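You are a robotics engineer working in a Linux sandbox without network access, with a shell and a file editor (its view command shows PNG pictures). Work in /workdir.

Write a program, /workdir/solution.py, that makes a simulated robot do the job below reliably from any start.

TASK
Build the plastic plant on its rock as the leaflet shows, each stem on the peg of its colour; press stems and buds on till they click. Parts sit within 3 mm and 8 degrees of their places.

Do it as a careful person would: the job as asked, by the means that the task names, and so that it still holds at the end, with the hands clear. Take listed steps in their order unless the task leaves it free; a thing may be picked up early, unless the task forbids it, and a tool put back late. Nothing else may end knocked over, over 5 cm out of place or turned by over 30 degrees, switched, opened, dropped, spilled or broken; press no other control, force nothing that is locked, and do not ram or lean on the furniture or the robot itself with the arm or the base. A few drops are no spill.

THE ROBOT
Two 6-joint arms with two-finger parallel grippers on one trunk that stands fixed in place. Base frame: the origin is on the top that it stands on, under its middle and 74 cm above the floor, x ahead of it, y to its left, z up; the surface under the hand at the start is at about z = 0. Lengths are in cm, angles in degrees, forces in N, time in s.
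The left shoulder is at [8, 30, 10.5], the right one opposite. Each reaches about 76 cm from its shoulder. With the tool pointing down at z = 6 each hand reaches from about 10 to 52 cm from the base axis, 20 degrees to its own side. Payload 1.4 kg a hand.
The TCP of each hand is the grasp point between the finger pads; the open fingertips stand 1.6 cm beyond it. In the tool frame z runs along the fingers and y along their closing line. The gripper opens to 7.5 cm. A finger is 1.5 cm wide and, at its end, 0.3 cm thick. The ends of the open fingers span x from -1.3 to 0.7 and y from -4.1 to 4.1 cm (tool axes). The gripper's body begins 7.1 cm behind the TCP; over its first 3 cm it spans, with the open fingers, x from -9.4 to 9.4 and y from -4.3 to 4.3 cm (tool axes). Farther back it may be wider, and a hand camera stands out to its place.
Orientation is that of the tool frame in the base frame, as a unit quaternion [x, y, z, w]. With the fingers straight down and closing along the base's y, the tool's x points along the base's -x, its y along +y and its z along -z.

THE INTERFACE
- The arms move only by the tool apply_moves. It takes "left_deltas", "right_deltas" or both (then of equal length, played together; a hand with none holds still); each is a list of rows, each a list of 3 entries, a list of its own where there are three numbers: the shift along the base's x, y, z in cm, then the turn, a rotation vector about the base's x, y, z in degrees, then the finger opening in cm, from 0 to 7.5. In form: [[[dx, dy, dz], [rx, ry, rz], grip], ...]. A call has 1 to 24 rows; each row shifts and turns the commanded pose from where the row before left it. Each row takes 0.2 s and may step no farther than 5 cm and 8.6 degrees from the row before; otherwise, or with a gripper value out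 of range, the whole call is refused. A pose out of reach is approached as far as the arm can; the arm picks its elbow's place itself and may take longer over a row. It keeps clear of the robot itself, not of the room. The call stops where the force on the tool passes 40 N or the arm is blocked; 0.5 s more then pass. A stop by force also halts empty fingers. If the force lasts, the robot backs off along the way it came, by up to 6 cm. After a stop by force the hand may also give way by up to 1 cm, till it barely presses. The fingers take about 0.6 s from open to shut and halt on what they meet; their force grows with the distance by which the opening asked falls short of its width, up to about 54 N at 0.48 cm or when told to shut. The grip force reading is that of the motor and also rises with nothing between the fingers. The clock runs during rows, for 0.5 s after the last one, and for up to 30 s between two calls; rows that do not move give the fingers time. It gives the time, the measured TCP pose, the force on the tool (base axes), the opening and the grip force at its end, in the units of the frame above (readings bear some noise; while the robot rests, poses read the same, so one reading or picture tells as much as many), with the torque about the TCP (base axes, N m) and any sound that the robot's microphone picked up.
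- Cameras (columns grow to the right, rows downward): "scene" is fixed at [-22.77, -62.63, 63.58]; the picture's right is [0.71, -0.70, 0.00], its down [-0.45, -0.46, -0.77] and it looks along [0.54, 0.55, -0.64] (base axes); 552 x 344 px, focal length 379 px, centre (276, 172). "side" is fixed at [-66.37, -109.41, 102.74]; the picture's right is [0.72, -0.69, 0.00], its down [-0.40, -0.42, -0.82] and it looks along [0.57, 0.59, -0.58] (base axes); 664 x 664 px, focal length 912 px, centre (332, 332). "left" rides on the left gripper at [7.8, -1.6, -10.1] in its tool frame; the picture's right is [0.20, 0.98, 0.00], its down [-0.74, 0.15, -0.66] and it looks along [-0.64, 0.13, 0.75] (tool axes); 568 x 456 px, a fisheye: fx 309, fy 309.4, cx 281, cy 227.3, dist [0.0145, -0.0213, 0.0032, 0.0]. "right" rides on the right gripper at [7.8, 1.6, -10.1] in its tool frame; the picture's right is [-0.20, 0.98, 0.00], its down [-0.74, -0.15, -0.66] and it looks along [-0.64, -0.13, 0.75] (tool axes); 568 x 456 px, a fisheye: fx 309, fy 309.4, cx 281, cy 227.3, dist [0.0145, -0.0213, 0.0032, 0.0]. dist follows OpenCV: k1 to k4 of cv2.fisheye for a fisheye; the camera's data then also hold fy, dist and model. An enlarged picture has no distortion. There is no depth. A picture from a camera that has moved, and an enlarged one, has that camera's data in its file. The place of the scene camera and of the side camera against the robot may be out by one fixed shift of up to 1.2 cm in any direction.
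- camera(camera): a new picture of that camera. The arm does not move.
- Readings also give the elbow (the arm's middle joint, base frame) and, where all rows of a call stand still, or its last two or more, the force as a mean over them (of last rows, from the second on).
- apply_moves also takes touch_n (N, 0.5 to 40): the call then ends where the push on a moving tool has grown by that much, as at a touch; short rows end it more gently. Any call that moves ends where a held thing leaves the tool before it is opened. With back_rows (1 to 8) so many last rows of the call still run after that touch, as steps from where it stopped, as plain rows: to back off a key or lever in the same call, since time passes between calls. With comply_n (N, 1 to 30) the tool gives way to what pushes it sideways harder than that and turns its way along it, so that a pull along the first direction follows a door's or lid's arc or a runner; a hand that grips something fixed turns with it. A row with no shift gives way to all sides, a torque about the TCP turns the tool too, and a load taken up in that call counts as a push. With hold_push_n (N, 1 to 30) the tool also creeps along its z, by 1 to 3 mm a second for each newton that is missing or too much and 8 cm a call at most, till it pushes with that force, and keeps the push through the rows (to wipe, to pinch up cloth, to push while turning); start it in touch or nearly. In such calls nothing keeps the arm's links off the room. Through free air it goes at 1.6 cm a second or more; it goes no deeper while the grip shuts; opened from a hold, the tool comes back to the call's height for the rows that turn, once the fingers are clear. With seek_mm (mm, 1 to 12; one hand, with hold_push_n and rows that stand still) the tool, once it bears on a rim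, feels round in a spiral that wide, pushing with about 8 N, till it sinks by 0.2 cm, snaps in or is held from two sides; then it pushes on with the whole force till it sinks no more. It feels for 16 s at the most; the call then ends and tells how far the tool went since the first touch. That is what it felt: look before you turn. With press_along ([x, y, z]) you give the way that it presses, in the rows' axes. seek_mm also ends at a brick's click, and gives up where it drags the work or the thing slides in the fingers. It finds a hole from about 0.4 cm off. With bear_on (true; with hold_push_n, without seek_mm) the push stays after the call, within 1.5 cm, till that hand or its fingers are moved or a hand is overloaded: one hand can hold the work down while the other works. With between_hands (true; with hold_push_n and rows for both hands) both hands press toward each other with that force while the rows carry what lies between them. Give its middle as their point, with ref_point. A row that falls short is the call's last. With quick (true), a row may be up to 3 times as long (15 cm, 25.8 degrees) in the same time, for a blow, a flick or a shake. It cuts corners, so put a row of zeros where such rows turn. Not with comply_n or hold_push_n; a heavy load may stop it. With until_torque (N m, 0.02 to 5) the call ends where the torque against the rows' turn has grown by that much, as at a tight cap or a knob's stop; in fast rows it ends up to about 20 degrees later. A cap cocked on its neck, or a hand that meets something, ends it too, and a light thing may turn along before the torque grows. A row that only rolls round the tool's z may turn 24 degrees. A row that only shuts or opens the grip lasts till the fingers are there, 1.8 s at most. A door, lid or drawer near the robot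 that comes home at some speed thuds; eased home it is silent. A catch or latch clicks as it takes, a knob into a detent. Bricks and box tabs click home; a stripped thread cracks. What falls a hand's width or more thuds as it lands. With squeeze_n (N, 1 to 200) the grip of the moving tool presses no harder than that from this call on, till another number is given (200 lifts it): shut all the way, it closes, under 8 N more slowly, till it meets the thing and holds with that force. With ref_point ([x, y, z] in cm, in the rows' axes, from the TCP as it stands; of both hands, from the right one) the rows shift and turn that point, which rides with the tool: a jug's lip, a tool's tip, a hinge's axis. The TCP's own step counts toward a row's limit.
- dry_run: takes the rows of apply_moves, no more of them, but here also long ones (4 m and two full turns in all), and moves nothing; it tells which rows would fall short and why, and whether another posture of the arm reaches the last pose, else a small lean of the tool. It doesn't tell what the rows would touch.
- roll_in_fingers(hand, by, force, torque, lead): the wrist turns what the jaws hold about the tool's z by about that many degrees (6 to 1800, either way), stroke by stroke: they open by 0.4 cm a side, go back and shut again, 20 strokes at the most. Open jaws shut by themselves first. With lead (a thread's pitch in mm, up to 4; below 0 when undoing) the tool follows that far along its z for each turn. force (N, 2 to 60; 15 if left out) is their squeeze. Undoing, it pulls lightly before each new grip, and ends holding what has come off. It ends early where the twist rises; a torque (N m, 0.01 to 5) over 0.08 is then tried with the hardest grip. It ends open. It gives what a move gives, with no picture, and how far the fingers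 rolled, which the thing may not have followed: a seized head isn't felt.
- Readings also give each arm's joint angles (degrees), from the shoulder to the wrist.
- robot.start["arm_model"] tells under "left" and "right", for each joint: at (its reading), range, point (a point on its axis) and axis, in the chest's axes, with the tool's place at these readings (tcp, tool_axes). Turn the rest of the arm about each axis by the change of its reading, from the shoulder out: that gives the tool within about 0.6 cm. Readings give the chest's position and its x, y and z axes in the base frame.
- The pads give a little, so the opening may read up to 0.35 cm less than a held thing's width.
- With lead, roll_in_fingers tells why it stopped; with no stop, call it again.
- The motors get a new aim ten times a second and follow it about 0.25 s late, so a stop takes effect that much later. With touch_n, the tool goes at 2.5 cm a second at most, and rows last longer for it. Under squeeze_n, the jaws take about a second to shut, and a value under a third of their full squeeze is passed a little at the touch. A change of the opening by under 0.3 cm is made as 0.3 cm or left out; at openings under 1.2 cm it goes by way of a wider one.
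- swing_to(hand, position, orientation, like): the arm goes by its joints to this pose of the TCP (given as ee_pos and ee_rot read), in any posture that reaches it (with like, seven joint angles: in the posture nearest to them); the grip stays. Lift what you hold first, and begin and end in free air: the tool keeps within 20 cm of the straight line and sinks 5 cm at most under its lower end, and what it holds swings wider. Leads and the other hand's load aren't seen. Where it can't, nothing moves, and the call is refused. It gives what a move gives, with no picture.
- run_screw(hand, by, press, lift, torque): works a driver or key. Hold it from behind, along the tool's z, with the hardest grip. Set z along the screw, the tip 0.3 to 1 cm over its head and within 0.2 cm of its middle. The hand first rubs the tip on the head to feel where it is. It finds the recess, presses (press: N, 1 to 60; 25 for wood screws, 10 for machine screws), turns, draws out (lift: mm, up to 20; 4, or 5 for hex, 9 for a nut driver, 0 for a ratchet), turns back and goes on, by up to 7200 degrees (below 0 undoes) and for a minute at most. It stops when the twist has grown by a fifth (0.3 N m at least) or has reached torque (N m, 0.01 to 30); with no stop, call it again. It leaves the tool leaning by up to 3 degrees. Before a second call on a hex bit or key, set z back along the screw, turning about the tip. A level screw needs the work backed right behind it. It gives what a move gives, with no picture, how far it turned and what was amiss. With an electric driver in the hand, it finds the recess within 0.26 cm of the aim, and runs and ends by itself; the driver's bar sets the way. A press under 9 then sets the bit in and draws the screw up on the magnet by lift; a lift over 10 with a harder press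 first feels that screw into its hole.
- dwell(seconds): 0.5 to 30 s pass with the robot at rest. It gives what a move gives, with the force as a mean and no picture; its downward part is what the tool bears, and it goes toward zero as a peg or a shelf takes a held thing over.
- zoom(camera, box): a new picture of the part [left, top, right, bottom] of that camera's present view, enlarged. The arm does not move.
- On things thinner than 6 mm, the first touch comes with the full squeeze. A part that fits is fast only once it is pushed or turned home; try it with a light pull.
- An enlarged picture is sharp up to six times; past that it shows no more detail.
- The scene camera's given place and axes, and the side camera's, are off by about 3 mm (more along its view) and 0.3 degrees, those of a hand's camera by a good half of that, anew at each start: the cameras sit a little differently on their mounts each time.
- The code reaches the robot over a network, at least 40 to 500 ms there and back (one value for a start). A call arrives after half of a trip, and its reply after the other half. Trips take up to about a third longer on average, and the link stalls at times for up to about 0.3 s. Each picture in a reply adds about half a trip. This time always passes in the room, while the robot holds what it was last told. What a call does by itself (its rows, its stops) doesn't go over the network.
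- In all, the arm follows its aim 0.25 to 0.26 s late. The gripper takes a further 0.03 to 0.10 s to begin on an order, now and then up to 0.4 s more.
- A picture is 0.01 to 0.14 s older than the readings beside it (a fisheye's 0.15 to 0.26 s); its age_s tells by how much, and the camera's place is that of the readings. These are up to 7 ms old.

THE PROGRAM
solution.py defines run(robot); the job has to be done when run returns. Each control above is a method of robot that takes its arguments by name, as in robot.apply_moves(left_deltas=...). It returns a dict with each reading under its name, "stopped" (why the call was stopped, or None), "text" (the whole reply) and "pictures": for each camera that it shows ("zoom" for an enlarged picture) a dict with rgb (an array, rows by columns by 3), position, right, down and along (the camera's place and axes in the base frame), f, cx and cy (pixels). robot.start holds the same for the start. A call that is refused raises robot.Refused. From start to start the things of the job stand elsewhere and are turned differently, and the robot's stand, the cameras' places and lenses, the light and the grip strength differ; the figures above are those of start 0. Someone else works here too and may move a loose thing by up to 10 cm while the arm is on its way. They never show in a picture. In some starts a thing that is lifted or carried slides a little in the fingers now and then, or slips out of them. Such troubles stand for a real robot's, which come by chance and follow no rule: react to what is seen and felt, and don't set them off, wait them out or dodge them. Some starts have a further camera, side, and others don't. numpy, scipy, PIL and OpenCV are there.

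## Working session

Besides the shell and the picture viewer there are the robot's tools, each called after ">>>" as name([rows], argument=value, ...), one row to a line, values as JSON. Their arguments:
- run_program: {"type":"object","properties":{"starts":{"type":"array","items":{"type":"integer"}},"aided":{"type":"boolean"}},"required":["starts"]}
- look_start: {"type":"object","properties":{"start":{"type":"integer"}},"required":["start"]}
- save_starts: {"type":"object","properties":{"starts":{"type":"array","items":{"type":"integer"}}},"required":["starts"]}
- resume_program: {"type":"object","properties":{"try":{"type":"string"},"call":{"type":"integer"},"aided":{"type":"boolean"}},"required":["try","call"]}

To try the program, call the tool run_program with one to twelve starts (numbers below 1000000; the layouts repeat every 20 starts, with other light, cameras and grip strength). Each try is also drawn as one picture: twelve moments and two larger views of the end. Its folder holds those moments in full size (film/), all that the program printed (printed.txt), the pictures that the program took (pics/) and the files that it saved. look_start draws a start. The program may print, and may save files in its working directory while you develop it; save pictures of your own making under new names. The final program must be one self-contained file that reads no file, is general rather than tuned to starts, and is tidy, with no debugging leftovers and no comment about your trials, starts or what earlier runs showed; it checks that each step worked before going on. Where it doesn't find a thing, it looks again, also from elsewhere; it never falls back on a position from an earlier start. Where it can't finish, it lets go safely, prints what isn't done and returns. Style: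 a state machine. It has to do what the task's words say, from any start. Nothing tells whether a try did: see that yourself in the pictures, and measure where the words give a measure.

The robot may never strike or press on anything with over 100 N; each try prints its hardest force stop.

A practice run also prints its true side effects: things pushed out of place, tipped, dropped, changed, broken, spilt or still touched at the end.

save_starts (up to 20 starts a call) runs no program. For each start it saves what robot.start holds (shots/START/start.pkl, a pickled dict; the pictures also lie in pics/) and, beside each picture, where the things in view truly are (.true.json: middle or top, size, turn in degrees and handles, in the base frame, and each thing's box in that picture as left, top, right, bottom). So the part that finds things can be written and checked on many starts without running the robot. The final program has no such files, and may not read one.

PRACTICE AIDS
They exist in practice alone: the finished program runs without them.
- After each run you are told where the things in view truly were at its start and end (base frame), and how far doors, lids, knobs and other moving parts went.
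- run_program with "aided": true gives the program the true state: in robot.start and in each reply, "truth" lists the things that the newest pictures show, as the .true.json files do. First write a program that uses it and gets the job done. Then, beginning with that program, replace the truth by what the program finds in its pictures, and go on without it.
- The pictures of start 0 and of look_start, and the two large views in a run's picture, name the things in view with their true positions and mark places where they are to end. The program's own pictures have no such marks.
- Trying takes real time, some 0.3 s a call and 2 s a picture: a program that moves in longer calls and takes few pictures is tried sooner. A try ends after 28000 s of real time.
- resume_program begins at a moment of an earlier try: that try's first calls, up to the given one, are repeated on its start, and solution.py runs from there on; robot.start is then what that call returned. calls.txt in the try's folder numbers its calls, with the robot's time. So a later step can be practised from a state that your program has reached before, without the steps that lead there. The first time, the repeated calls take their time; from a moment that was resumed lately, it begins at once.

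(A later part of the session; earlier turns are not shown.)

```bash
cd /workdir && cat src/c_arm.py
```

```text
# --------------------------------------------------------------------------------------------
# The arms

SHOULDER, ELBOW, WRIST_PITCH, WRIST_YAW = 1, 2, 3, 4
JOINT_LIMITS = np.array([[-148, 173], [-88, 118], [2, 175], [-88, 88], [2, 178], [-118, 118]], float)
DEAD_BAND = np.array([0.45, 0.12, 1.05, 0.95, 0.78, 0.8])  # by this a moving joint trails its aim
LOAD_BAND = np.array([0.0162, 0.0125, 0.0118, 0.0066])     # the shoulder by more, per cm that
                                                           # elbow, wrist, hand and TCP stand out
JOINT_STIFFNESS = np.radians([80, 80, 80, 10, 10, 10])     # N m per degree
SHAKE = np.r_[np.linspace(4, 1.4, 8) * np.resize([1, -1], 8), 0]  # in dead bands
UPPER_ARM, FOREARM, WRIST_LINK = 26.4, np.array([24.5, 0, 6.0]), 7.4
WRIST_TO_TCP = np.array([4.4, 0, 16.63])
FLANGE = turn(1, 90)


class Trouble(Exception):
    """A step did not go as it should."""


class NoWay(Trouble):
    """A pose cannot be reached; nothing has moved."""


class Arm:
    """Kinematics and state of one arm. joints = motor readings + learned zero offsets."""

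    def __init__(self, side, reading):
        self.side = side
        self.sign = 1 if side == "right" else -1
        self.base = np.array(reading["chest position"]) + [6.0, -30.0 * self.sign, 0.0]
        self.offsets = np.zeros(6)
        self.slack = np.full(6, 0.15)  # where a shaken joint comes to rest, from its aim
        self.read(reading)
        self.aim = self.motors.copy()
        self.opening = min(7.5, self.width)
        self.picture = reading["pictures"][side]
        self.mount = self.tool.inverse() @ picture_pose(self.picture)

    def read(self, reading):
        tool = Pose(reading[self.side + "_ee_pos"],
                    Rotation.from_quat(reading[self.side + "_ee_rot"]).as_matrix())
        self.motors = self.inverse(tool)[0]
        self.width = reading[self.side + "_gripper_width"]
        self.squeeze = reading[self.side + "_grip_force"]
        self.force = np.array(reading.get(self.side + "_mean force", reading[self.side + "_force"]))

    @property
    def joints(self):
        return self.motors + self.offsets

    @property
    def tool(self):
        return self.forward(self.joints)

    def chain(self, q):
        """The tool's pose, and a point on each joint's axis with that axis."""
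        plane = turn(2, self.sign * q[0])
        shoulder = self.base + plane @ [2.0, 0, 0]
        elbow = shoulder + plane @ turn(1, q[1]) @ [0, 0, UPPER_ARM]
        wrist = elbow + plane @ turn(1, q[1] + q[2] - 90) @ FOREARM
        link = plane @ turn(1, q[1] + q[2] + q[3] - 90)
        hand = wrist + link[:, 0] * WRIST_LINK
        yawed = link @ turn(2, self.sign * (90 - q[4]))
        R = yawed @ turn(0, self.sign * q[5]) @ FLANGE
        axes = [self.sign * UP, *[plane[:, 1]] * 3, -self.sign * link[:, 2], self.sign * yawed[:, 0]]
        return (Pose(hand + R @ WRIST_TO_TCP, R),
                np.array([self.base, shoulder, elbow, wrist, hand, hand]), np.array(axes))

    def forward(self, q):
        return self.chain(q)[0]

    def jacobian(self, q, point=None):
        """Shift of a point that rides with the tool, and the tool's turn, per degree of each joint."""
        tool, places, axes = self.chain(q)
        return np.r_[np.radians(np.cross(axes, (tool.p if point is None else point) - places)).T, axes.T]

    def inverse(self, tool):
        """Joint angles for a pose of the tool, and the cosine of the elbow's bend."""
        hand = tool.p - tool.R @ WRIST_TO_TCP - self.base
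        heading = bearing(hand)
        R = turn(2, -heading) @ tool.R @ FLANGE.T
        pitch = bearing([R[0, 0], -R[2, 0]])
        R = turn(1, -pitch) @ R
        yaw = bearing(R[:, 0])
        roll = bearing((turn(2, -yaw) @ R)[1:, 1])
        out = norm(hand[:2]) - 2.0 - WRIST_LINK * np.cos(np.radians(pitch))
        rise = hand[2] + WRIST_LINK * np.sin(np.radians(pitch))
        fore = norm(FOREARM)
        cosine = (out ** 2 + rise ** 2 - UPPER_ARM ** 2 - fore ** 2) / (2 * UPPER_ARM * fore)
        bend = np.arccos(np.clip(cosine, -1, 1))
        shoulder = bearing([rise, out]) - bearing([UPPER_ARM + fore * np.cos(bend), fore * np.sin(bend)])
        elbow = np.degrees(bend) + bearing(FOREARM[::2])
        return np.array([self.sign * heading, shoulder, elbow, pitch - shoulder - elbow + 90,
                         90 - self.sign * yaw, self.sign * roll]), cosine

    def solve(self, tool, margin=3.0):
        """Joint angles for a pose of the tool; None where it is out of reach."""
        q, cosine = self.inverse(tool)
        motors = q - self.offsets
        within = (motors > JOINT_LIMITS[:, 0] + margin) & (motors < JOINT_LIMITS[:, 1] - margin)
        return q if abs(cosine) < 0.93 and within.all() else None

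    def posture(self, heading, distance, height, pitch):
        """Joint angles with the TCP so far from the arm's base, the heading counted inward."""
        heading *= self.sign
        place = self.base * [1, 1, 0] + turn(2, heading) @ [distance, 0, height]
        q = self.inverse(Pose(place, leaning(heading, pitch)))[0]
        return np.clip(q, *(JOINT_LIMITS + [3, -3]).T + self.offsets)

    def overlooking(self, point):
        """Joint angles at which the camera looks down on a point."""
        way = (point - self.base)[:2]
        return self.posture(self.sign * bearing(way), np.clip(norm(way) - 14, 16, 36), 22, 15)

    def raised(self, q, height):
        """The joint angles at which the shoulder alone has lifted the tool by about this much."""
        return q + np.eye(6)[SHOULDER] * height / self.jacobian(q)[2, SHOULDER]

    def split(self, point, shift):
        """Splits a shift of a point on the tool: turns of wrist pitch, wrist yaw and shoulder,
        and the shift that each of them makes."""
        columns = self.jacobian(self.joints, point)[:3, [WRIST_PITCH, WRIST_YAW, SHOULDER]]
        turns = np.linalg.solve(columns, shift)
        return turns, (columns * turns).T

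    def lens(self):
        return Lens(self.picture, self.tool @ self.mount)

    def dead_band(self, q):
        tool, places, axes = self.chain(q)
        levers = (np.r_[places[2:5], [tool.p]] - places[SHOULDER]) @ np.cross(axes[SHOULDER], UP)
        return DEAD_BAND + np.eye(6)[SHOULDER] * abs(LOAD_BAND @ levers)

    def aims_along(self, waypoints, stride):
        """Motor aims, row by row, that lead through these joint angles in spite of the friction.

        The last aim lies in the middle of the dead bands, where the joints do not creep.
        """
        here, lead, aims = self.motors, np.zeros(6), []
        for q in waypoints:
            goal = q - self.offsets
            way = goal - here
            lead = np.clip(lead + way / 0.15, -1, 1)
            rows = int(max(norm(self.forward(goal).p - self.forward(here).p) / stride,
                           abs(way).sum() / 7.0)) + 1
            aims += [q + lead * self.dead_band(q) for q in np.linspace(here, goal, rows + 1)[1:]]
            here = goal
        return aims + [aims[-1]] * 3 + [here]

    def in_steps(self, aims):
        """The same aims with others put in wherever a row would be too long."""
        steps, last = [], self.aim
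        for aim in aims:
            a, b = self.forward(last), self.forward(aim)
            count = int(max(norm(b.p - a.p) / 4.5, norm(rotation_vector(b.R @ a.R.T)) / 8.0)) + 1
            steps += [last + (aim - last) * k / count for k in range(1, count + 1)]
            last = aim
        return steps

    def rows_for(self, aims):
        """Rows for apply_moves; the arm's aim then is the last of these."""
        rows = []
        for aim in aims:
            a, b = self.forward(self.aim), self.forward(aim)
            rows.append([(b.p - a.p).tolist(), rotation_vector(b.R @ a.R.T).tolist(), self.opening])
            self.aim = aim
        return rows


class Rig:
    """The robot: both arms and their cameras."""

    def __init__(self, robot):
        self.robot = robot
        self.arms = [Arm(side, robot.start) for side in ("left", "right")]
        self.clicked = False

    def other(self, arm):
        return self.arms[arm is self.arms[0]]

    def listen(self, reply):
        self.clicked |= "snap" in reply["text"] or "click" in reply["text"]
        return reply

    def send(self, aims, rest=0, **options):
        """Plays rows of motor aims ({arm: [aim, ...]}), then rests for some rows."""
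        aims = {arm: arm.in_steps(rows) for arm, rows in aims.items()}
        count = max(len(rows) for rows in aims.values()) + rest
        aims = {arm: rows + [rows[-1] if rows else arm.aim] * (count - len(rows))
                for arm, rows in aims.items()}
        for first in range(0, count, 24):
            reply = self.robot.apply_moves(**options, **{
                arm.side + "_deltas": arm.rows_for(rows[first:first + 24]) for arm, rows in aims.items()})
            self.listen(reply)
            for arm in self.arms:
                arm.read(reply)
            if reply["stopped"]:
                for arm in aims:
                    arm.aim = arm.motors.copy()
                raise Trouble("the arm was stopped: " + str(reply["stopped"]))

    def move(self, paths, stride=3.0, **options):
        """Moves through joint angles ({arm: [q, ...]})."""
        self.send({arm: arm.aims_along(path, stride) for arm, path in paths.items()}, **options)

    def glide(self, arm, goal, stride=1.0):
        """Moves the tool along a straight line."""
        start = arm.tool
        spin = rotation_vector(goal.R @ start.R.T)
        count = int(max(norm(goal.p - start.p) / stride, norm(spin) / 4)) + 1
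        path = [arm.solve(start.turned(rotation(spin * t)).shifted((goal.p - start.p) * t), 0.0)
                for t in np.arange(1, count + 1) / count]
        if any(q is None for q in path):
            raise NoWay("the pose is out of reach")
        self.move({arm: path})

    def steer(self, arm, point, goal, tolerance):
        """Turns the wrist till the shoulder alone would bring a point of the tool to the goal.

        A shake that dies away keeps the joints from sticking.
        """
        for _ in range(6):
            here = arm.tool @ point
            turns, shifts = arm.split(here, goal - here)
            moving = np.zeros(6, bool)
            moving[[WRIST_PITCH, WRIST_YAW]] = norm(shifts[:2], axis=1) > tolerance
            if not moving.any():
                return
            aim = arm.aim.copy()
            aim[moving] = (arm.motors - arm.slack)[moving] + turns[:2][moving[[WRIST_PITCH, WRIST_YAW]]]
            self.send({arm: [aim + moving * DEAD_BAND * share for share in SHAKE]})
            arm.slack += 0.4 * moving * (arm.motors - aim - arm.slack)

    def nod(self, arm, q):
        """Turns the shoulder alone to its angle in q; the other joints keep their aims."""
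        shoulder = np.arange(6) == SHOULDER
        aims = arm.aims_along([np.where(shoulder, q, arm.joints)], 0.4)
        self.send({arm: [np.where(shoulder, aim, arm.aim) for aim in aims]})

    def lower(self, arm, point, goal):
        """Brings a point of the tool down to the goal's height by the shoulder alone."""
        here = arm.tool @ point
        turns, shifts = arm.split(here, goal - here)
        if shifts[2, 2] < -0.08:
            self.nod(arm, arm.joints + turns[2])

    def descend(self, arm, goal, point, height, tolerance, short=0.0):
        """Comes down on a pose from this height, so that friction throws the tool off the least."""
        q = arm.solve(goal, 0.0)
        if q is None:
            raise NoWay("the pose is out of reach")
        self.glide(arm, arm.forward(arm.raised(q, height)))
        self.steer(arm, point, goal @ point, tolerance)
        self.lower(arm, point, goal @ point + UP * short)

    def press(self, arm, start, point, force, wiggle):
        """Pushes a point of the tool down with this force, keeping the tool as at start.

        wiggle: how far the wrist circles meanwhile, to free a part that is wedged.
        """
        goal = start.shifted(UP * min(0.0, arm.tool.p[2] - start.p[2]))
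        q, ahead = arm.solve(goal, 0.0), arm.solve(goal.shifted(-UP), 0.0)
        if q is None or ahead is None:
            raise NoWay("the pose is out of reach")
        torques = -np.degrees(arm.jacobian(q, goal @ point)[2]) * force / 100
        lead = np.clip((ahead - q) / 0.5, -1, 1) * arm.dead_band(q) * 0.7
        aim = q - arm.offsets + lead + torques / JOINT_STIFFNESS
        circle = [aim + wiggle * np.r_[0, 0, 0, np.cos(a), np.sin(a), np.sin(a)]
                  for a in np.arange(8) * np.pi / 4] if wiggle else []
        self.send({arm: [aim, *circle, aim]}, rest=2)

    def relax(self, arm):
        """Takes off whatever force the arm exerts."""
        self.send({arm: [(arm.aim + arm.motors) / 2, arm.motors]}, rest=1)
        self.send({arm: [arm.motors]})

    def grip(self, arm, opening, squeeze=200):
        arm.opening = float(opening)
        self.send({arm: []}, rest=4, squeeze_n=squeeze)

    def look(self, arm, point=None, radius=None):
        """A picture from the hand's camera; enlarged to this radius round a point, if given."""
        if point is None:
            picture = self.listen(self.robot.camera(camera=arm.side))["pictures"][arm.side]
        else:
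            lens = arm.lens()
            half = np.clip(radius * lens.scale(point), 38, lens.size.min() / 2 - 1)
            middle = np.clip(lens.project(point), half, lens.size - half)
            box = [int(v) for v in np.r_[middle - half, middle + half]]
            picture = self.listen(self.robot.zoom(camera=arm.side, box=box))["pictures"]["zoom"]
        return View(picture, arm.tool @ arm.mount)
```

```bash
cd /workdir && cat src/d_plan.py
```

```text
# --------------------------------------------------------------------------------------------
# What stands where, and ways between it

FIXED_POSTS = [(0, 0, 6, 70), (6, 30, 4.5, 13), (6, -30, 4.5, 13)]  # trunk and arm bases
CLUTTER_HEIGHT = 8.0   # of whatever stands beside the work
VERGES = (6.5, 20.0)   # how far beside the work a low hand may go: as a rule, and if it must
LEAFLET_SLOPE = 0.45
PARKED = (0, 20, 22, 30)
TRAVEL_GAP, WORK_GAP = 2.0, 0.7
SPARES = (0.5, 0.0)
HOVER = 1.5


@dataclass(eq=False)
class Part:
    kind: Kind
    pose: Pose

    @property
    def middle(self):
        return self.pose.along(self.kind.height / 2)

    def posts(self):
        """Upright cylinders (x, y, radius, top) that enclose the part."""
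        lean = norm(self.pose.axis[:2])
        ends = np.linspace(self.kind.height, 0, int(self.kind.height * lean) + 2)
        return [(x, y, self.kind.radius, z + self.kind.radius * lean)
                for x, y, z in map(self.pose.along, ends)]


class Scene:
    """What is known of the table."""

    def __init__(self):
        self.loose = []
        self.vacant = []    # flat places that rings were taken from
        self.rock = None    # at the middle peg's foot, x toward the white peg
        self.built = {stem: [] for stem in PLANT}
        self.threaded = None  # a part that is on its stem or peg, but not yet known to be home
        self.bounds = None  # of the work: its back, right and left
        self.verge = VERGES[0]

    def enclose(self):
        """Widens the bounds of the work to hold the rock and all loose parts."""
        places = np.array([self.rock @ [x, 0, 0] for x in (-9, 9)] + [part.middle for part in self.loose])
        back, right, left = self.bounds or (0, np.inf, -np.inf)
        self.bounds = (max(back, places[:, 0].max() + 3.5), min(right, places[:, 1].min()),
                       max(left, places[:, 1].max()))

    def seat(self, stem, level):
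        """Where the part belongs that has so many parts under it."""
        return self.rock @ Pose([PEG_PLACES[stem], 0, HUB_HEIGHT * level], turn(2, STAGGER * (level - 1)))

    def due(self, stem, kind):
        """The next part, in its place."""
        return Part(kind, self.seat(stem, len(self.built[stem])))

    def spike(self, stem):
        """The tip that the next part goes on, and the shape that shows under it."""
        level = len(self.built[stem])
        length = STEM_LENGTH[stem] - HUB_HEIGHT * level if level else PEG_HEIGHT
        shape = Shape(rod_piece(0, length)) if level else PEG
        return self.seat(stem, level).shifted(UP * length), shape.placed(Pose(-UP * length))

    def fitted(self, stems=PLANT):
        return [Part(kind, self.seat(stem, level))
                for stem in stems for level, kind in enumerate(self.built[stem])]

    def posts(self, but=None):
        """Upright cylinders round everything but one loose part or one stem of the plant."""
        parts = self.loose + [self.threaded] * (self.threaded is not None and but not in PLANT)
        parts = [part for part in parts if part is not but]
        parts += self.fitted([stem for stem in PLANT if stem != but])
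        posts = FIXED_POSTS + [post for part in parts for post in part.posts()]
        if self.rock:
            posts += [(*(self.rock @ [x, 0, 0])[:2], 4.5, ROCK_TOP) for x in (-7, -3.5, 0, 3.5, 7)]
        return np.array(posts, float)

    def gaps(self, points, posts):
        """How far each point is from the posts, the leaflet and whatever is beside the work."""
        x, y, z = points.T
        across = np.hypot(x[:, None] - posts[:, 0], y[:, None] - posts[:, 1]) - posts[:, 2]
        gaps = np.maximum(across, z[:, None] - posts[:, 3]).min(1)
        if self.bounds is None:
            return np.minimum(gaps, np.maximum(z - max(STEM_LENGTH.values()) - 1, 24 - x))
        back, right, left = self.bounds
        beside = np.maximum(np.minimum(y - right, left - y) + self.verge, z - CLUTTER_HEIGHT)
        return np.minimum.reduce([gaps, beside, back + LEAFLET_SLOPE * z - x, z + 0.3])


def block(low, high, step):
    """Points on the faces of a box."""
    grid = np.stack(np.meshgrid(*[np.linspace(a, b, int((b - a) / step) + 2)
                                  for a, b in zip(low, high)]), -1).reshape(-1, 3)
    return grid[((grid == low) | (grid == high)).any(1)]


def backward(tool):
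    """The level direction in which the fingers come off an upright rod."""
    return unit(np.cross(UP, tool.R[:, 1]))


def fingers(width):
    """The fingers in the tool's frame."""
    tip = [(0.72, 1.62, 0.32), (-0.58, 1.62, 0.32), (-4.5, -2.8, 1.3), (0.72, -2.8, 1.3)]
    root = tip[2:] + [(-9.4, -5.3, 2.5), (-9.4, -6.0, 2.5), (0.72, -6.0, 2.5)]
    return Shape(*[np.array([[x, side * (width / 2 + thickness * face), z]
                             for x, z, thickness in outline for face in (0, 1)])
                   for side in (1, -1) for outline in (tip, root)])


def palm(width):
    half = max(4.6, width / 2 + 3.2)
    return np.array([-9.9, -half, -10]), np.array([1.5, half, -6])


@lru_cache
def hand_spheres(sign, width):
    """Spheres (x, y, z, radius) in the tool's frame that stand for the hand."""
    edges = [np.linspace(piece[i], piece[i - 2], 6) for piece in fingers(width).pieces
             for i in range(len(piece))]
    camera = block([6.3, 1.6 * sign - 2, -13], [9.6, 1.6 * sign + 2, -8.3], 2.0)
    groups = ((np.concatenate(edges), 0.0), (block(*palm(width), 2.0), 0.6), (camera, 0.6),
              (np.linspace([6, 0, -12], [0, 0, -14], 4), 1.5),
              (np.linspace([-4.4, 0, -12], [-4.4, 0, -20], 3), 4.0))
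    return np.concatenate([np.c_[points, np.full(len(points), radius)] for points, radius in groups])


@dataclass
class Plan:
    arm: Arm
    part: Part
    tool: Pose         # the grasp
    spot: Pose = None  # where the part is first put down, if it cannot go straight to its stem


class Planner:
    """Checks postures against the scene and finds routes. A load is a Part in the tool's frame."""

    def __init__(self, rig, scene):
        self.rig, self.scene = rig, scene
        self.spare = 0.0  # room that a plan keeps for a part that sits askew in the fingers

    @staticmethod
    def body(arm, q, width, load=None):
        """Centres and radii of spheres for the hand, its load and the links; and the hand's count."""
        tool, places, _ = arm.chain(q)
        hand = hand_spheres(arm.sign, round(width))
        points, radii = hand[:, :3], hand[:, 3]
        if load:
            corners = load.pose @ load.kind.shape.corners[::len(load.kind.shape.corners) // 40]
            points, radii = np.r_[points, corners], np.r_[radii, np.zeros(len(corners))]
        links = np.concatenate([np.linspace(places[i + 1], places[i], 6, endpoint=False) for i in (1, 2, 3)])
        return np.r_[tool @ points, np.delete(links, [4, 5], 0)], np.r_[radii, np.full(16, 4.0)], len(hand)

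    def gauge(self, arm, width, load=None, but=None, other=None):
        """A function that tells how much room the arm has at given joint angles.

        other: the other arm's (joint angles, finger opening, load), if not as it is now.
        """
        second = self.rig.other(arm)
        centres, sizes, _ = self.body(second, *(other or (second.joints, second.width)))
        tree, posts = cKDTree(centres), self.scene.posts(but)

        def room(q):
            points, radii, count = self.body(arm, q, width, load)
            distance, nearest = tree.query(points, distance_upper_bound=14)
            apart = distance - np.r_[sizes, 0][nearest] - 1.0
            upper_arm = np.linspace(*arm.chain(q)[1][1:3], 10)
            own = norm(points[:count, None] - upper_arm, axis=-1).min() - 4.5
            return min((np.minimum(self.scene.gaps(points, posts), apart) - radii).min(), own)
        return room

    def route(self, arm, goal, load=None, narrow=0.0):
        """Joint angles to pass on a clear way to the goal, or None.

        So far from its ends (narrow) the way may stay as tight as it is there.
        """
        room = self.gauge(arm, arm.opening, load)
        nodes = [arm.joints, goal]
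        ends = [(arm.forward(q).p, min(room(q), TRAVEL_GAP) - 0.4) for q in nodes]
        for q in nodes[:2]:
            nodes += [arm.raised(q, height) for height in (4, 9, 16)]
            nodes += [arm.posture(q[0], *place) for place in (PARKED[1:], (30, 30, 50))]
            nodes += [arm.solve(arm.forward(q).shifted(backward(arm.forward(q)) * 7 + UP * 3))]
        nodes = [q for i, q in enumerate(nodes) 
                 if i < 2 or (q is not None and (q > JOINT_LIMITS[:, 0] + 3).all())]
        places = [arm.forward(q).p for q in nodes]

        def length(i, j):
            return norm(places[i] - places[j]) + 0.15 * abs(nodes[i] - nodes[j]).sum() + 2

        def clear(i, j):
            for q in np.linspace(nodes[i], nodes[j], int(length(i, j) / 1.5) + 2):
                p = arm.forward(q).p
                if room(q) < min(TRAVEL_GAP, *(gap + 0.15 * max(0, norm(p - end) - narrow)
                                               for end, gap in ends)):
                    return False
            return True

        queue, reached = [(0.0, 0.0, [0])], set()
        while queue:
            _, cost, path = heapq.heappop(queue)
            if path[-1] in reached or (len(path) > 1 and not clear(*path[-2:])):
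                continue
            if path[-1] == 1:
                return [nodes[i] for i in path[1:]]
            reached.add(path[-1])
            for i in set(range(len(nodes))) - reached:
                further = cost + length(path[-1], i)
                heapq.heappush(queue, (further + (i != 1) * length(i, 1), further, path + [i]))
        return None

    def go(self, arm, goal, load=None):
        path = None if goal is None else self.route(arm, goal, load) or self.route(arm, goal, load, 14.0)
        if path is None:
            raise NoWay("there is no clear way for the %s arm" % arm.side)
        self.rig.move({arm: path})

    def park(self, arm, load=None):
        goal = arm.posture(*PARKED)
        if abs(goal - arm.joints).max() > 5:
            self.go(arm, goal, load)

    def parked(self, arm):
        return arm.posture(*PARKED), 7.5

    def fits(self, arm, tool, width, load=None, but=None, spare=0.0):
        """Joint angles for a pose that is in reach and clear while the other arm is parked."""
        q, other = arm.solve(tool, 3 + 12 * spare), self.parked(self.rig.other(arm))
        if q is not None and self.gauge(arm, width, load, but, other)(q) > WORK_GAP + spare:
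            return q
        return None

    def stand_off(self, arm, tool, width):
        """Joint angles from which a straight way leads to a grasp, clear of the part."""
        room = self.gauge(arm, width, other=self.parked(self.rig.other(arm)))
        for distance, height in ((0, 3.5), (0, 5), (3, 3.5), (6, 2.5), (8, 2.5), (3, 9)):
            q = arm.solve(tool.shifted(backward(tool) * distance + UP * height))
            if q is not None and room(q) > 1.0:
                return q
        return None

    def placings(self, arm, load, stem, liking=0.0):
        """(turn from the arm's own plane, tool pose) that put the load's mouth on the stem's tip."""
        tip, period = self.scene.spike(stem)[0], load.kind.period or 12.0
        tool = tip @ load.pose.inverse()
        askew = wrap(bearing(tool.R[:, 1]) - 90 - bearing(tip.p - arm.base))
        turns = sorted(wrap(askew, period) + period * np.arange(-3, 4), key=lambda a: abs(a - liking))
        return [(angle, tool.turned(turn(2, angle - askew), tip.p)) for angle in turns]

    def placing(self, arm, load, stem, askew=45.0, spare=0.0, variant=0):
        """Joint angles to hover over the stem's tip with and those for the watching arm, or None.

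        Each variant favours other lines of sight.
        """
        width = load.kind.grip_width
        for angle, tool in self.placings(arm, load, stem, (0, 0, 20, -20)[variant % 4]):
            q = self.fits(arm, tool.shifted(UP * HOVER), width, load, stem, spare) if abs(angle) < askew else None
            if (q is not None and arm.solve(tool.shifted(UP * (HOVER + 1.5)), 1 + 12 * spare) is not None
                    and self.fits(arm, tool.shifted(-UP * 1.2), width + 1.5, but=stem) is not None):
                watch = self.watch(self.rig.other(arm), stem, q, load, spare, variant)
                if watch is not None:
                    return q, watch
        return None

    def watch(self, eye, stem, carrier_q, load, spare, variant):
        """Joint angles from which the free hand's camera sees the stem's tip across the other's view."""
        carrier, tip = self.rig.other(eye), self.scene.spike(stem)[0].p
        centres, radii, count = self.body(carrier, carrier_q, load.kind.opening)
        rooms = [self.gauge(eye, 7.5, other=(carrier.raised(carrier_q, height), load.kind.opening, load))
                 for height in (0, 5, 10)]
        posts = self.scene.posts(stem)
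        facing = bearing(carrier.forward(carrier_q).R[:, 1]) - 90
        slopes = (30, 26, 34, 22) if load.kind.period else (15, 20, 10, 26)  # leaves glare when seen flat
        liking = (0, 30, -30)[variant % 3]
        options = [((rank + variant) % 4 + abs(distance - 24) / 3 + abs(aside - liking) / 15, slope, distance, aside)
                   for (rank, slope), distance, aside in product(enumerate(slopes), (24, 27, 30, 33), range(-45, 46, 15))]
        for _, slope, distance, aside in sorted(options):
            yaw = bearing(tip - eye.base) + aside
            camera = tip - turn(2, yaw) @ turn(1, slope) @ [distance, 0, 0]
            R = leaning(yaw, 74 - slope)
            q = eye.solve(Pose(camera - R @ eye.mount.p, R))
            if (q is None or camera[2] < 9.5 or abs(abs(wrap(yaw - facing)) - 90) > 38 - 10 * spare
                    or any(room(q) < TRAVEL_GAP + spare for room in rooms)):
                continue
            sight = np.linspace(camera, tip, 25)[:-2]
            hand_gaps = norm(sight[:, None] - centres[:count], axis=-1) - radii[:count]
            if self.scene.gaps(sight, posts).min() > 0.8 and hand_gaps.min() > 0.7 + spare / 2:
                return q
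        return None

    def grasps(self, part):
        """Ways to take a part, the handiest first: (cost, arm, tool pose)."""
        kind, options = part.kind, []
        for arm in self.rig.arms:
            radial = bearing(part.pose.p - arm.base)
            reach = abs(norm((part.pose.p - arm.base)[:2]) - 32) / 10
            if part.pose.tilt < 45:
                depth = 1.0 if kind.form == "ring" else 0.6
                ways = [(abs(pitch - 22) / 5 + abs(aside) / 40, turn(2, radial + aside), pitch)
                        for pitch in (22, 30, 38, 12, 0, -15, -25, -32) for aside in range(-54, 55, 6)]
            else:
                depth, along = 1.2, turn(2, bearing(part.pose.axis))
                ways = [(pitch / 20, along, pitch) for pitch in (58, 68, 78, 88, 100, 115, 130)]
                ways += [(5 + pitch / 20, along @ turn(2, 180), -pitch) for pitch in (65, 85, 100, 115)]
            for cost, heading, pitch in ways:
                R = swing(UP, part.pose.axis) @ heading @ leaning(0, pitch)
                options.append((cost + reach, arm, Pose(part.pose.along(kind.grip_height) - R @ [0.05, 0, depth], R)))
        return options

    def can_take(self, arm, part, tool):
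        return (self.fits(arm, tool, part.kind.opening, but=part) is not None
                and arm.solve(tool.shifted(UP * 3)) is not None
                and self.stand_off(arm, tool, part.kind.opening) is not None)

    def direct(self, parts, stem):
        """The best plan that takes one of these parts straight to the stem, or None."""
        options = []
        for part in parts:
            for cost, arm, tool in self.grasps(part):
                load = Part(part.kind, tool.inverse() @ part.pose)
                if arm.solve(tool) is not None:
                    askew = abs(self.placings(arm, load, stem)[0][0]) if part.kind.period else 0
                    distance = norm((self.scene.spike(stem)[0].p - arm.base)[:2])
                    options.append((cost + askew / 15 + distance / 10, Plan(arm, part, tool), load))
        for _, plan, load in sorted(options, key=lambda option: option[0]):
            if self.placing(plan.arm, load, stem, 25.0, self.spare) and self.can_take(plan.arm, plan.part, plan.tool):
                return plan
        return None

    def set_downs(self, arm, part, load):
        """Poses in which the arm can put a part down, lying as it lay."""
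        rest = (part.pose @ part.kind.shape.corners)[:, 2].min()
        posts = self.scene.posts(part)
        for place in self.scene.vacant + [np.r_[part.middle[:2], rest]]:
            if self.scene.gaps(place[None] + UP, posts)[0] < min(part.kind.radius + 1, 1.2):
                continue
            for angle in (0, 30, -30, 60, -60, 90, -90, 120, -120, 150, -150):
                pose = part.pose.turned(turn(2, angle), part.middle).shifted(place - [*part.middle[:2], rest])
                if self.can_take(arm, part, pose @ load.pose.inverse()):
                    yield pose

    def indirect(self, parts, stem):
        """A plan that first puts one of these parts where it can be taken properly, or None."""
        for part in parts:
            grasps = sorted(self.grasps(part), key=lambda option: option[0])
            for _, arm, tool in islice((g for g in grasps if self.can_take(g[1], part, g[2])), 3):
                for pose in self.set_downs(arm, part, Part(part.kind, tool.inverse() @ part.pose)):
                    if self.direct([Part(part.kind, pose)], stem):
                        return Plan(arm, part, tool, pose)
        return None

    def plan(self, parts, stem):
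        for self.scene.verge, self.spare in product(VERGES, SPARES):
            plan = self.direct(parts, stem) or self.indirect(parts, stem)
            if plan:
                return plan
        raise NoWay("no hand can take the part")

    def regrip(self, part):
        """A plan to take hold of a part that sits on its stem, to press it home."""
        for _, arm, tool in sorted(self.grasps(part), key=lambda option: option[0]):
            if self.can_take(arm, part, tool):
                return Plan(arm, part, tool)
        raise NoWay("no hand can press the part")

    def slide(self, arm, load, stem, most):
        """How far, up to most, the hand can take a ring down its stem."""
        room = self.gauge(arm, load.kind.opening, but=stem)
        depth = 0.0
        for trial in np.linspace(0, max(0, most), 6)[1:]:
            q = arm.solve(arm.tool.shifted(-UP * trial))
            if q is None or room(q) < 1.2:
                break
            depth = trial
        return depth
```

```bash
cd /workdir && cat src/e_find.py
```

```text
# --------------------------------------------------------------------------------------------
# Finding things

CELL = 0.25
SIGHT = 40.0  # how far from the camera's foot point parts are looked for
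GROUND = np.stack(np.meshgrid(np.arange(5, 58, CELL), np.arange(-64, 64, CELL), [0.0]), -1)[:, :, 0]
LOOKOUTS = [(45, 24, 22, 20), (0, 24, 22, 20), (-20, 16, 13, -6), (-45, 24, 22, 20), (45, 16, 13, -6),
            (85, 24, 22, 20), (20, 30, 28, 35), (60, 28, 20, 45), (-75, 16, 13, -6)]


def overhead(view, colour, height):
    """Map of the table: how much the picture shows this colour at this height over each cell."""
    return sample(view.tint(colour) * (view.covered == 0), view.project(GROUND + UP * height))


def peaks(score, least, count, apart):
    """The cells where a map is highest, at least so far apart."""
    score, found = score.astype(np.float32), []
    while len(found) < count and score.max() > least:
        column, row = cv2.minMaxLoc(score)[3]
        found.append(GROUND[row, column])
        cv2.circle(score, (column, row), int(apart / CELL), 0, -1)
    return found


def patches(view, colour, radius, height):
    """Map of lone patches of about this radius."""
    tint = overhead(view, colour, height)
    _, labels, stats, _ = cv2.connectedComponentsWithStats(np.uint8(tint > 0.2))
    tint *= (stats[:, cv2.CC_STAT_AREA] * CELL ** 2 < 6 * radius ** 2 + 12)[labels]
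    return blur(tint, 0.5 * radius / CELL) - blur(tint, 1.5 * radius / CELL)


def uprights(view, colour):
    """Map of thin upright bars on a wider foot of this colour."""
    foot = cv2.erode(overhead(view, colour, 1.2), np.ones((3, 3)))
    seen = foot > 0.3
    if not seen.any():
        return foot * 0
    feet = GROUND[seen]
    across = unit(np.cross(feet - view.pose.p, UP))
    side = view.project(feet + 3 * UP + across) - view.project(feet + 3 * UP)

    def bar(height, half):
        pixels = view.project(feet + UP * height)
        middle = sample(view.log, pixels)
        left, right = (middle - sample(view.log, pixels + s * half * side) for s in (1, -1))
        if colour == "white":
            left, right = np.maximum(left, 0), np.maximum(right, 0)
        return ramp(np.sqrt(np.maximum(0, (left * right).sum(-1))), 0.04, 0.22)

    score = np.zeros(seen.shape, np.float32)
    score[seen] = bar(1.2, 1.2) * np.mean([bar(height, 0.55) for height in np.linspace(3, 7.5, 7)], 0)
    return score * foot


def hints(view, kind):
    """Places near the camera and in plain view where a wide picture suggests a part of this kind."""
    if kind.form == "stem":
        places = peaks(uprights(view, kind.colour), 0.3, 3, 2.5)
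    else:
        places = peaks(patches(view, kind.colour, kind.radius, 1.3), 0.1, 6, 1.6 * kind.radius + 0.5)
    bulk = lathe((0.8 * kind.radius, 0.5), (0.8 * kind.radius, min(kind.height, 5)), sides=8)
    return [place for place in places if norm((place - view.pose.p)[:2]) < SIGHT
            and view.bares(place + bulk) > 0.8]


def rock_hints(view):
    """Poses of the rock that a wide picture suggests: a brown disc between a white and a black."""
    light = sample(view.log.mean(-1), view.project(GROUND + UP * ROCK_TOP))
    contrast = blur(light, 0.6 / CELL) - blur(light, 2.0 / CELL)
    maps = {stem: cv2.dilate(blur(overhead(view, stem, ROCK_TOP), 0.5 / CELL) * ramp(contrast, 0, full),
                             np.ones((5, 5))) for stem, full in (("white", 0.15), ("black", -0.3))}
    found = []
    for middle in peaks(patches(view, "brown", 1.35, ROCK_TOP), 0.12, 4, 3):
        rocks = [Pose(middle + UP * ROCK_TOP, turn(2, yaw)) for yaw in range(0, 360, 3)]
        scores = 1.0
        for stem, tint in maps.items():
            places = np.array([rock @ [PEG_PLACES[stem], 0, 0] for rock in rocks])
            scores = scores * sample(tint, (places - GROUND[0, 0])[:, :2] / CELL)
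        found.append((scores.max(), rocks[scores.argmax()]))
    return [rock for score, rock in sorted(found, key=lambda entry: -entry[0]) if score > 0.12]


def resting(kind, place):
    """The ways in which a part may rest on the table with its middle over a place."""
    upright = Pose(place + UP * TRAY_FLOOR)
    if kind.form == "ring":
        return spun(upright, kind.period, 6.0)
    if kind.form == "stem":
        return [upright]
    lying = [Pose(place + [-1.6, 0, TRAY_FLOOR + height], turn(1, tilt)) for height, tilt in ((0.65, 82), (1.4, 104))]
    return [upright] + [pose.turned(turn(2, yaw), place) for pose in lying for yaw in range(0, 360, 15)]


def settled(pose):
    """The pose set upright, if it nearly is."""
    return pose.turned(swing(pose.axis, UP)) if pose.tilt < 9 else pose


@dataclass(eq=False)
class Sighting:
    """A thing as a hand's camera saw it; its place follows the arm's calibration."""
    kind: Kind
    arm: Arm
    motors: np.ndarray
    local: Pose  # in the tool's frame

    @property
    def distance(self):
        return norm(self.local.p - self.arm.mount.p)

    def grounded(self):
        """The pose slid along the line of sight onto its floor, and by how much that raised it."""
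        tool = self.arm.forward(self.motors + self.arm.offsets)
        pose = tool @ self.local
        floor = ROCK_TOP if self.kind.form == "disc" else TRAY_FLOOR
        rise = floor - (pose @ self.kind.shape.corners)[:, 2].min()
        sight = pose.p - tool @ self.arm.mount.p
        return pose.shifted(sight * rise / sight[2]), rise

    @property
    def pose(self):
        return self.grounded()[0]


def calibrate(arms, sightings):
    """Fits the joints' zero offsets so that rings lie flat and all sightings of a thing agree."""
    places = {s: s.pose.p for s in sightings}
    pairs = [(a, b) for a, b in combinations(sightings, 2) if a.kind is b.kind
             and (a.kind.form == "disc" or norm(places[a] - places[b]) < 3)]
    flat = [s for s in sightings if s.kind.period and s.pose.tilt < 12]
    drifts = [arm.jacobian(arm.posture(0, 30, 6, 10))[:3] for arm in arms]

    def misfit(offsets):
        for arm, own in zip(arms, offsets.reshape(2, 6)):
            arm.offsets = own.copy()
        seen = {s: s.grounded() for s in sightings}
        errors = [[0.0], *(np.r_[np.degrees(seen[s][0].axis[:2]) / 1.0, seen[s][1] / 0.7] for s in flat),
                  *((seen[a][0].p - seen[b][0].p)[:2] / 0.5 for a, b in pairs)]
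        errors = np.concatenate(errors)
        return np.r_[errors / (1 + errors ** 2 / 4) ** 0.25, offsets / 2.5,
                     np.concatenate([drift @ arm.offsets for drift, arm in zip(drifts, arms)]) / 0.35]

    misfit(least_squares(misfit, np.concatenate([arm.offsets for arm in arms]), ftol=1e-3).x)


class Finder:
    """Looks for the parts and the rock with the hands' cameras."""

    def __init__(self, rig, scene, planner):
        self.rig, self.scene, self.planner = rig, scene, planner
        self.sightings = []
        self.calibrated = False

    def look(self, arm, point=None, radius=None):
        """A picture with the hand's own fingers and body marked as hiding what is behind them."""
        view = self.rig.look(arm, point, radius)
        view.cover(fingers(arm.width), arm.tool)
        view.cover(Shape(block(*palm(arm.width), 3.0)), arm.tool)
        return view

    def inspect(self, arm, kind, guesses, reach):
        """The best fit of a loose part near the guesses, from an enlarged picture."""
        height = min(kind.height / 2, 2.5)
        view = self.look(arm, guesses[0].along(height), max(kind.radius, height) + reach)
        if kind.form == "stem":
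            guesses = rocked(view, guesses[0], 9)
        found = match(view, kind.shape, kind.colour, guesses, reach, (1.0, 5.0 if kind.period else 2.0))
        if kind.period and 0.4 < found.quality < 0.8:
            tipped = [pose.turned(rotation(turn(2, yaw) @ [16, 0, 0]))
                      for yaw in range(0, 360, 60) for pose in spun(found.pose, 16, 8.0)]
            again = match(view, kind.shape, kind.colour, tipped, 1.0, (1.0, 6.0))
            found = max(found, again, key=lambda m: m.quality)
        return found

    def inspect_load(self, arm, load):
        """Measures how the part sits in the fingers."""
        kind, guess = load.kind, arm.tool @ load.pose
        view = self.look(arm, guess.along(min(kind.height / 2, 1.5)), max(kind.radius, 2.2) + 1.2)
        found = match(view, kind.shape, kind.colour, spun(guess, 8) if kind.period else rocked(view, guess, 8),
                      1.0, (0.4, 2.0))
        if found.quality < 0.72:
            grip = guess.along(kind.grip_height)
            swung = [guess.turned(rotation(arm.tool.R[:, 1] * angle), grip) for angle in range(-30, 31, 10)]
            guesses = [pose for start in swung
                       for pose in (spun(start, kind.period, 8.0) if kind.period else rocked(view, start, 12, 4.0))]
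            again = match(view, kind.shape, kind.colour, guesses, 2.0, (0.7, 5.0), tries=5)
            found = again if again.quality > found.quality + 0.05 else found
        note("load %.2f" % found.quality, found.pose.p - guess.p, "turn %.0f" % norm(rotation_vector(found.pose.R @ guess.R.T)), arm.width)
        if found.quality < 0.55:
            raise Trouble("the part is not seen in the fingers")
        load.pose = arm.tool.inverse() @ found.pose

    def sees_in_place(self, part, first):
        """Whether the first arm, or else the other, sees the part in its place on the plant."""
        kind = part.kind
        for arm in (first, self.rig.other(first)):
            try:
                self.planner.park(self.rig.other(arm))
                self.planner.go(arm, arm.overlooking(part.pose.p))
            except NoWay:
                continue
            view = self.look(arm, part.pose.along(1.0), max(kind.radius, 2.0) + 1.5)
            guesses = spun(part.pose, 16) if kind.period else rocked(view, part.pose, 6)
            found = match(view, kind.shape, kind.colour, guesses, 1.5, tries=5)
            spin = wrap(bearing(found.pose.R[:, 0]) - bearing(part.pose.R[:, 0]), kind.period or 1)
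            note("check %.2f" % found.quality, found.pose.p - part.pose.p, "spin %.0f" % spin)
            if found.quality > 0.5 and abs(spin) < STAGGER / 2:
                return True
        return False

    @staticmethod
    def sighting(arm, kind, pose):
        return Sighting(kind, arm, arm.motors.copy(), arm.tool.inverse() @ pose)

    def inspect_rock(self, arm, guess):
        """Notes the rock's three discs, if they are there."""
        view = self.look(arm, guess.p, 10.0)
        fits = {stem: match(view, DISCS[stem].shape, stem, [guess @ Pose([x, 0, 0])], 2.0, (1.0, 2.0))
                for stem, x in PEG_PLACES.items()}
        discs = [self.sighting(arm, DISCS[stem], fit.pose) for stem, fit in fits.items()]
        rock = self.rock_from(discs)
        sound = all(fits[stem].quality > 0.45 and norm(rock @ [PEG_PLACES[stem], 0, 0] - disc.pose.p) < 1.0
                    for stem, disc in zip(fits, discs))
        self.sightings += discs * sound
        return sound

    @staticmethod
    def rock_from(sightings):
        places = {stem: [s.pose.p for s in sightings if s.kind is disc] for stem, disc in DISCS.items()}
        if not places["white"]:
            return None
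        places = {stem: np.mean(seen, 0) for stem, seen in places.items()}
        return Pose(np.mean(list(places.values()), 0), turn(2, bearing(places["white"] - places["black"])))

    def parts(self):
        """The loose parts, each as it was seen from nearest by."""
        parts = []
        for seen in sorted(self.sightings, key=lambda s: s.distance):
            part = Part(seen.kind, settled(seen.pose))
            if seen.kind.form != "disc" and all(
                    other.kind is not part.kind or norm(other.middle - part.middle) > 4 for other in parts):
                parts.append(part)
        return parts

    def missing(self, wanted):
        return Counter(wanted) - Counter(part.kind for part in self.parts())

    def untried(self, arm, form, least):
        """Whether calibration still lacks sightings of this form by this arm."""
        return not self.calibrated and sum(s.arm is arm and s.kind.form == form for s in self.sightings) < least

    def scan(self, arm, wanted):
        """Notes what the arm sees of the rock and of the wanted kinds from where it is."""
        view = self.look(arm)
        if not self.scene.fitted():
            any(self.inspect_rock(arm, guess) for guess in rock_hints(view)[:2])
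        rock = self.rock_from(self.sightings) or self.scene.rock
        for x in PEG_PLACES.values() if rock else ():
            view.cover(Shape(lathe((2.2, 0), (2.2, 1))), rock @ Pose([x, 0, 0]))
        for part in self.scene.fitted():
            view.cover(Shape(part.kind.shape.corners), part.pose)
        for kind in sorted(set(wanted), key=lambda kind: (kind.form == "bud", kind.form, kind.colour)):
            for place in hints(view, kind):
                known = any(norm((part.middle - place)[:2]) < (4.5 if part.kind is kind else 2.0)
                            for part in self.parts())
                if (kind in self.missing(wanted) and not known) or (kind.period and self.untried(arm, "ring", 4)):
                    self.keep(arm, kind, self.inspect(arm, kind, resting(kind, place), 1.8))

    def keep(self, arm, kind, found):
        """Keeps a good fit of something that rests on the table and is not on the plant."""
        seen = self.sighting(arm, kind, found.pose)
        fitted = any(norm((part.pose.p - found.pose.p)[:2]) < 2 for part in self.scene.fitted())
        if found.quality > (0.68 if kind.period else 0.8) and abs(seen.grounded()[1]) < 5 and not fitted:
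            self.sightings.append(seen)

    def lookouts(self):
        """The arms and postures to look from: round the table, and once at the rock."""
        for lookout in LOOKOUTS:
            for arm in self.rig.arms:
                yield arm, arm.posture(*lookout)
            for arm in self.rig.arms:
                rock = self.rock_from(self.sightings)
                if rock and self.untried(arm, "disc", 6):
                    yield arm, arm.overlooking(rock.p)

    def survey(self, wanted):
        """Looks round till the rock and all wanted parts are found, or all lookouts are used."""
        self.sightings = []
        for arm, posture in self.lookouts():
            try:
                self.planner.park(self.rig.other(arm))
                self.planner.go(arm, posture)
            except NoWay:
                continue
            self.scan(arm, wanted)
            if not self.calibrated:
                calibrate(self.rig.arms, self.sightings)
            self.scene.rock = self.rock_from(self.sightings) or self.scene.rock
            if self.scene.rock and not self.missing(wanted) and not any(
                    self.untried(arm, "disc", 3) or self.untried(arm, "ring", 2) for arm in self.rig.arms):
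                break
        self.calibrated = self.scene.rock is not None
        self.scene.loose = self.parts()
```

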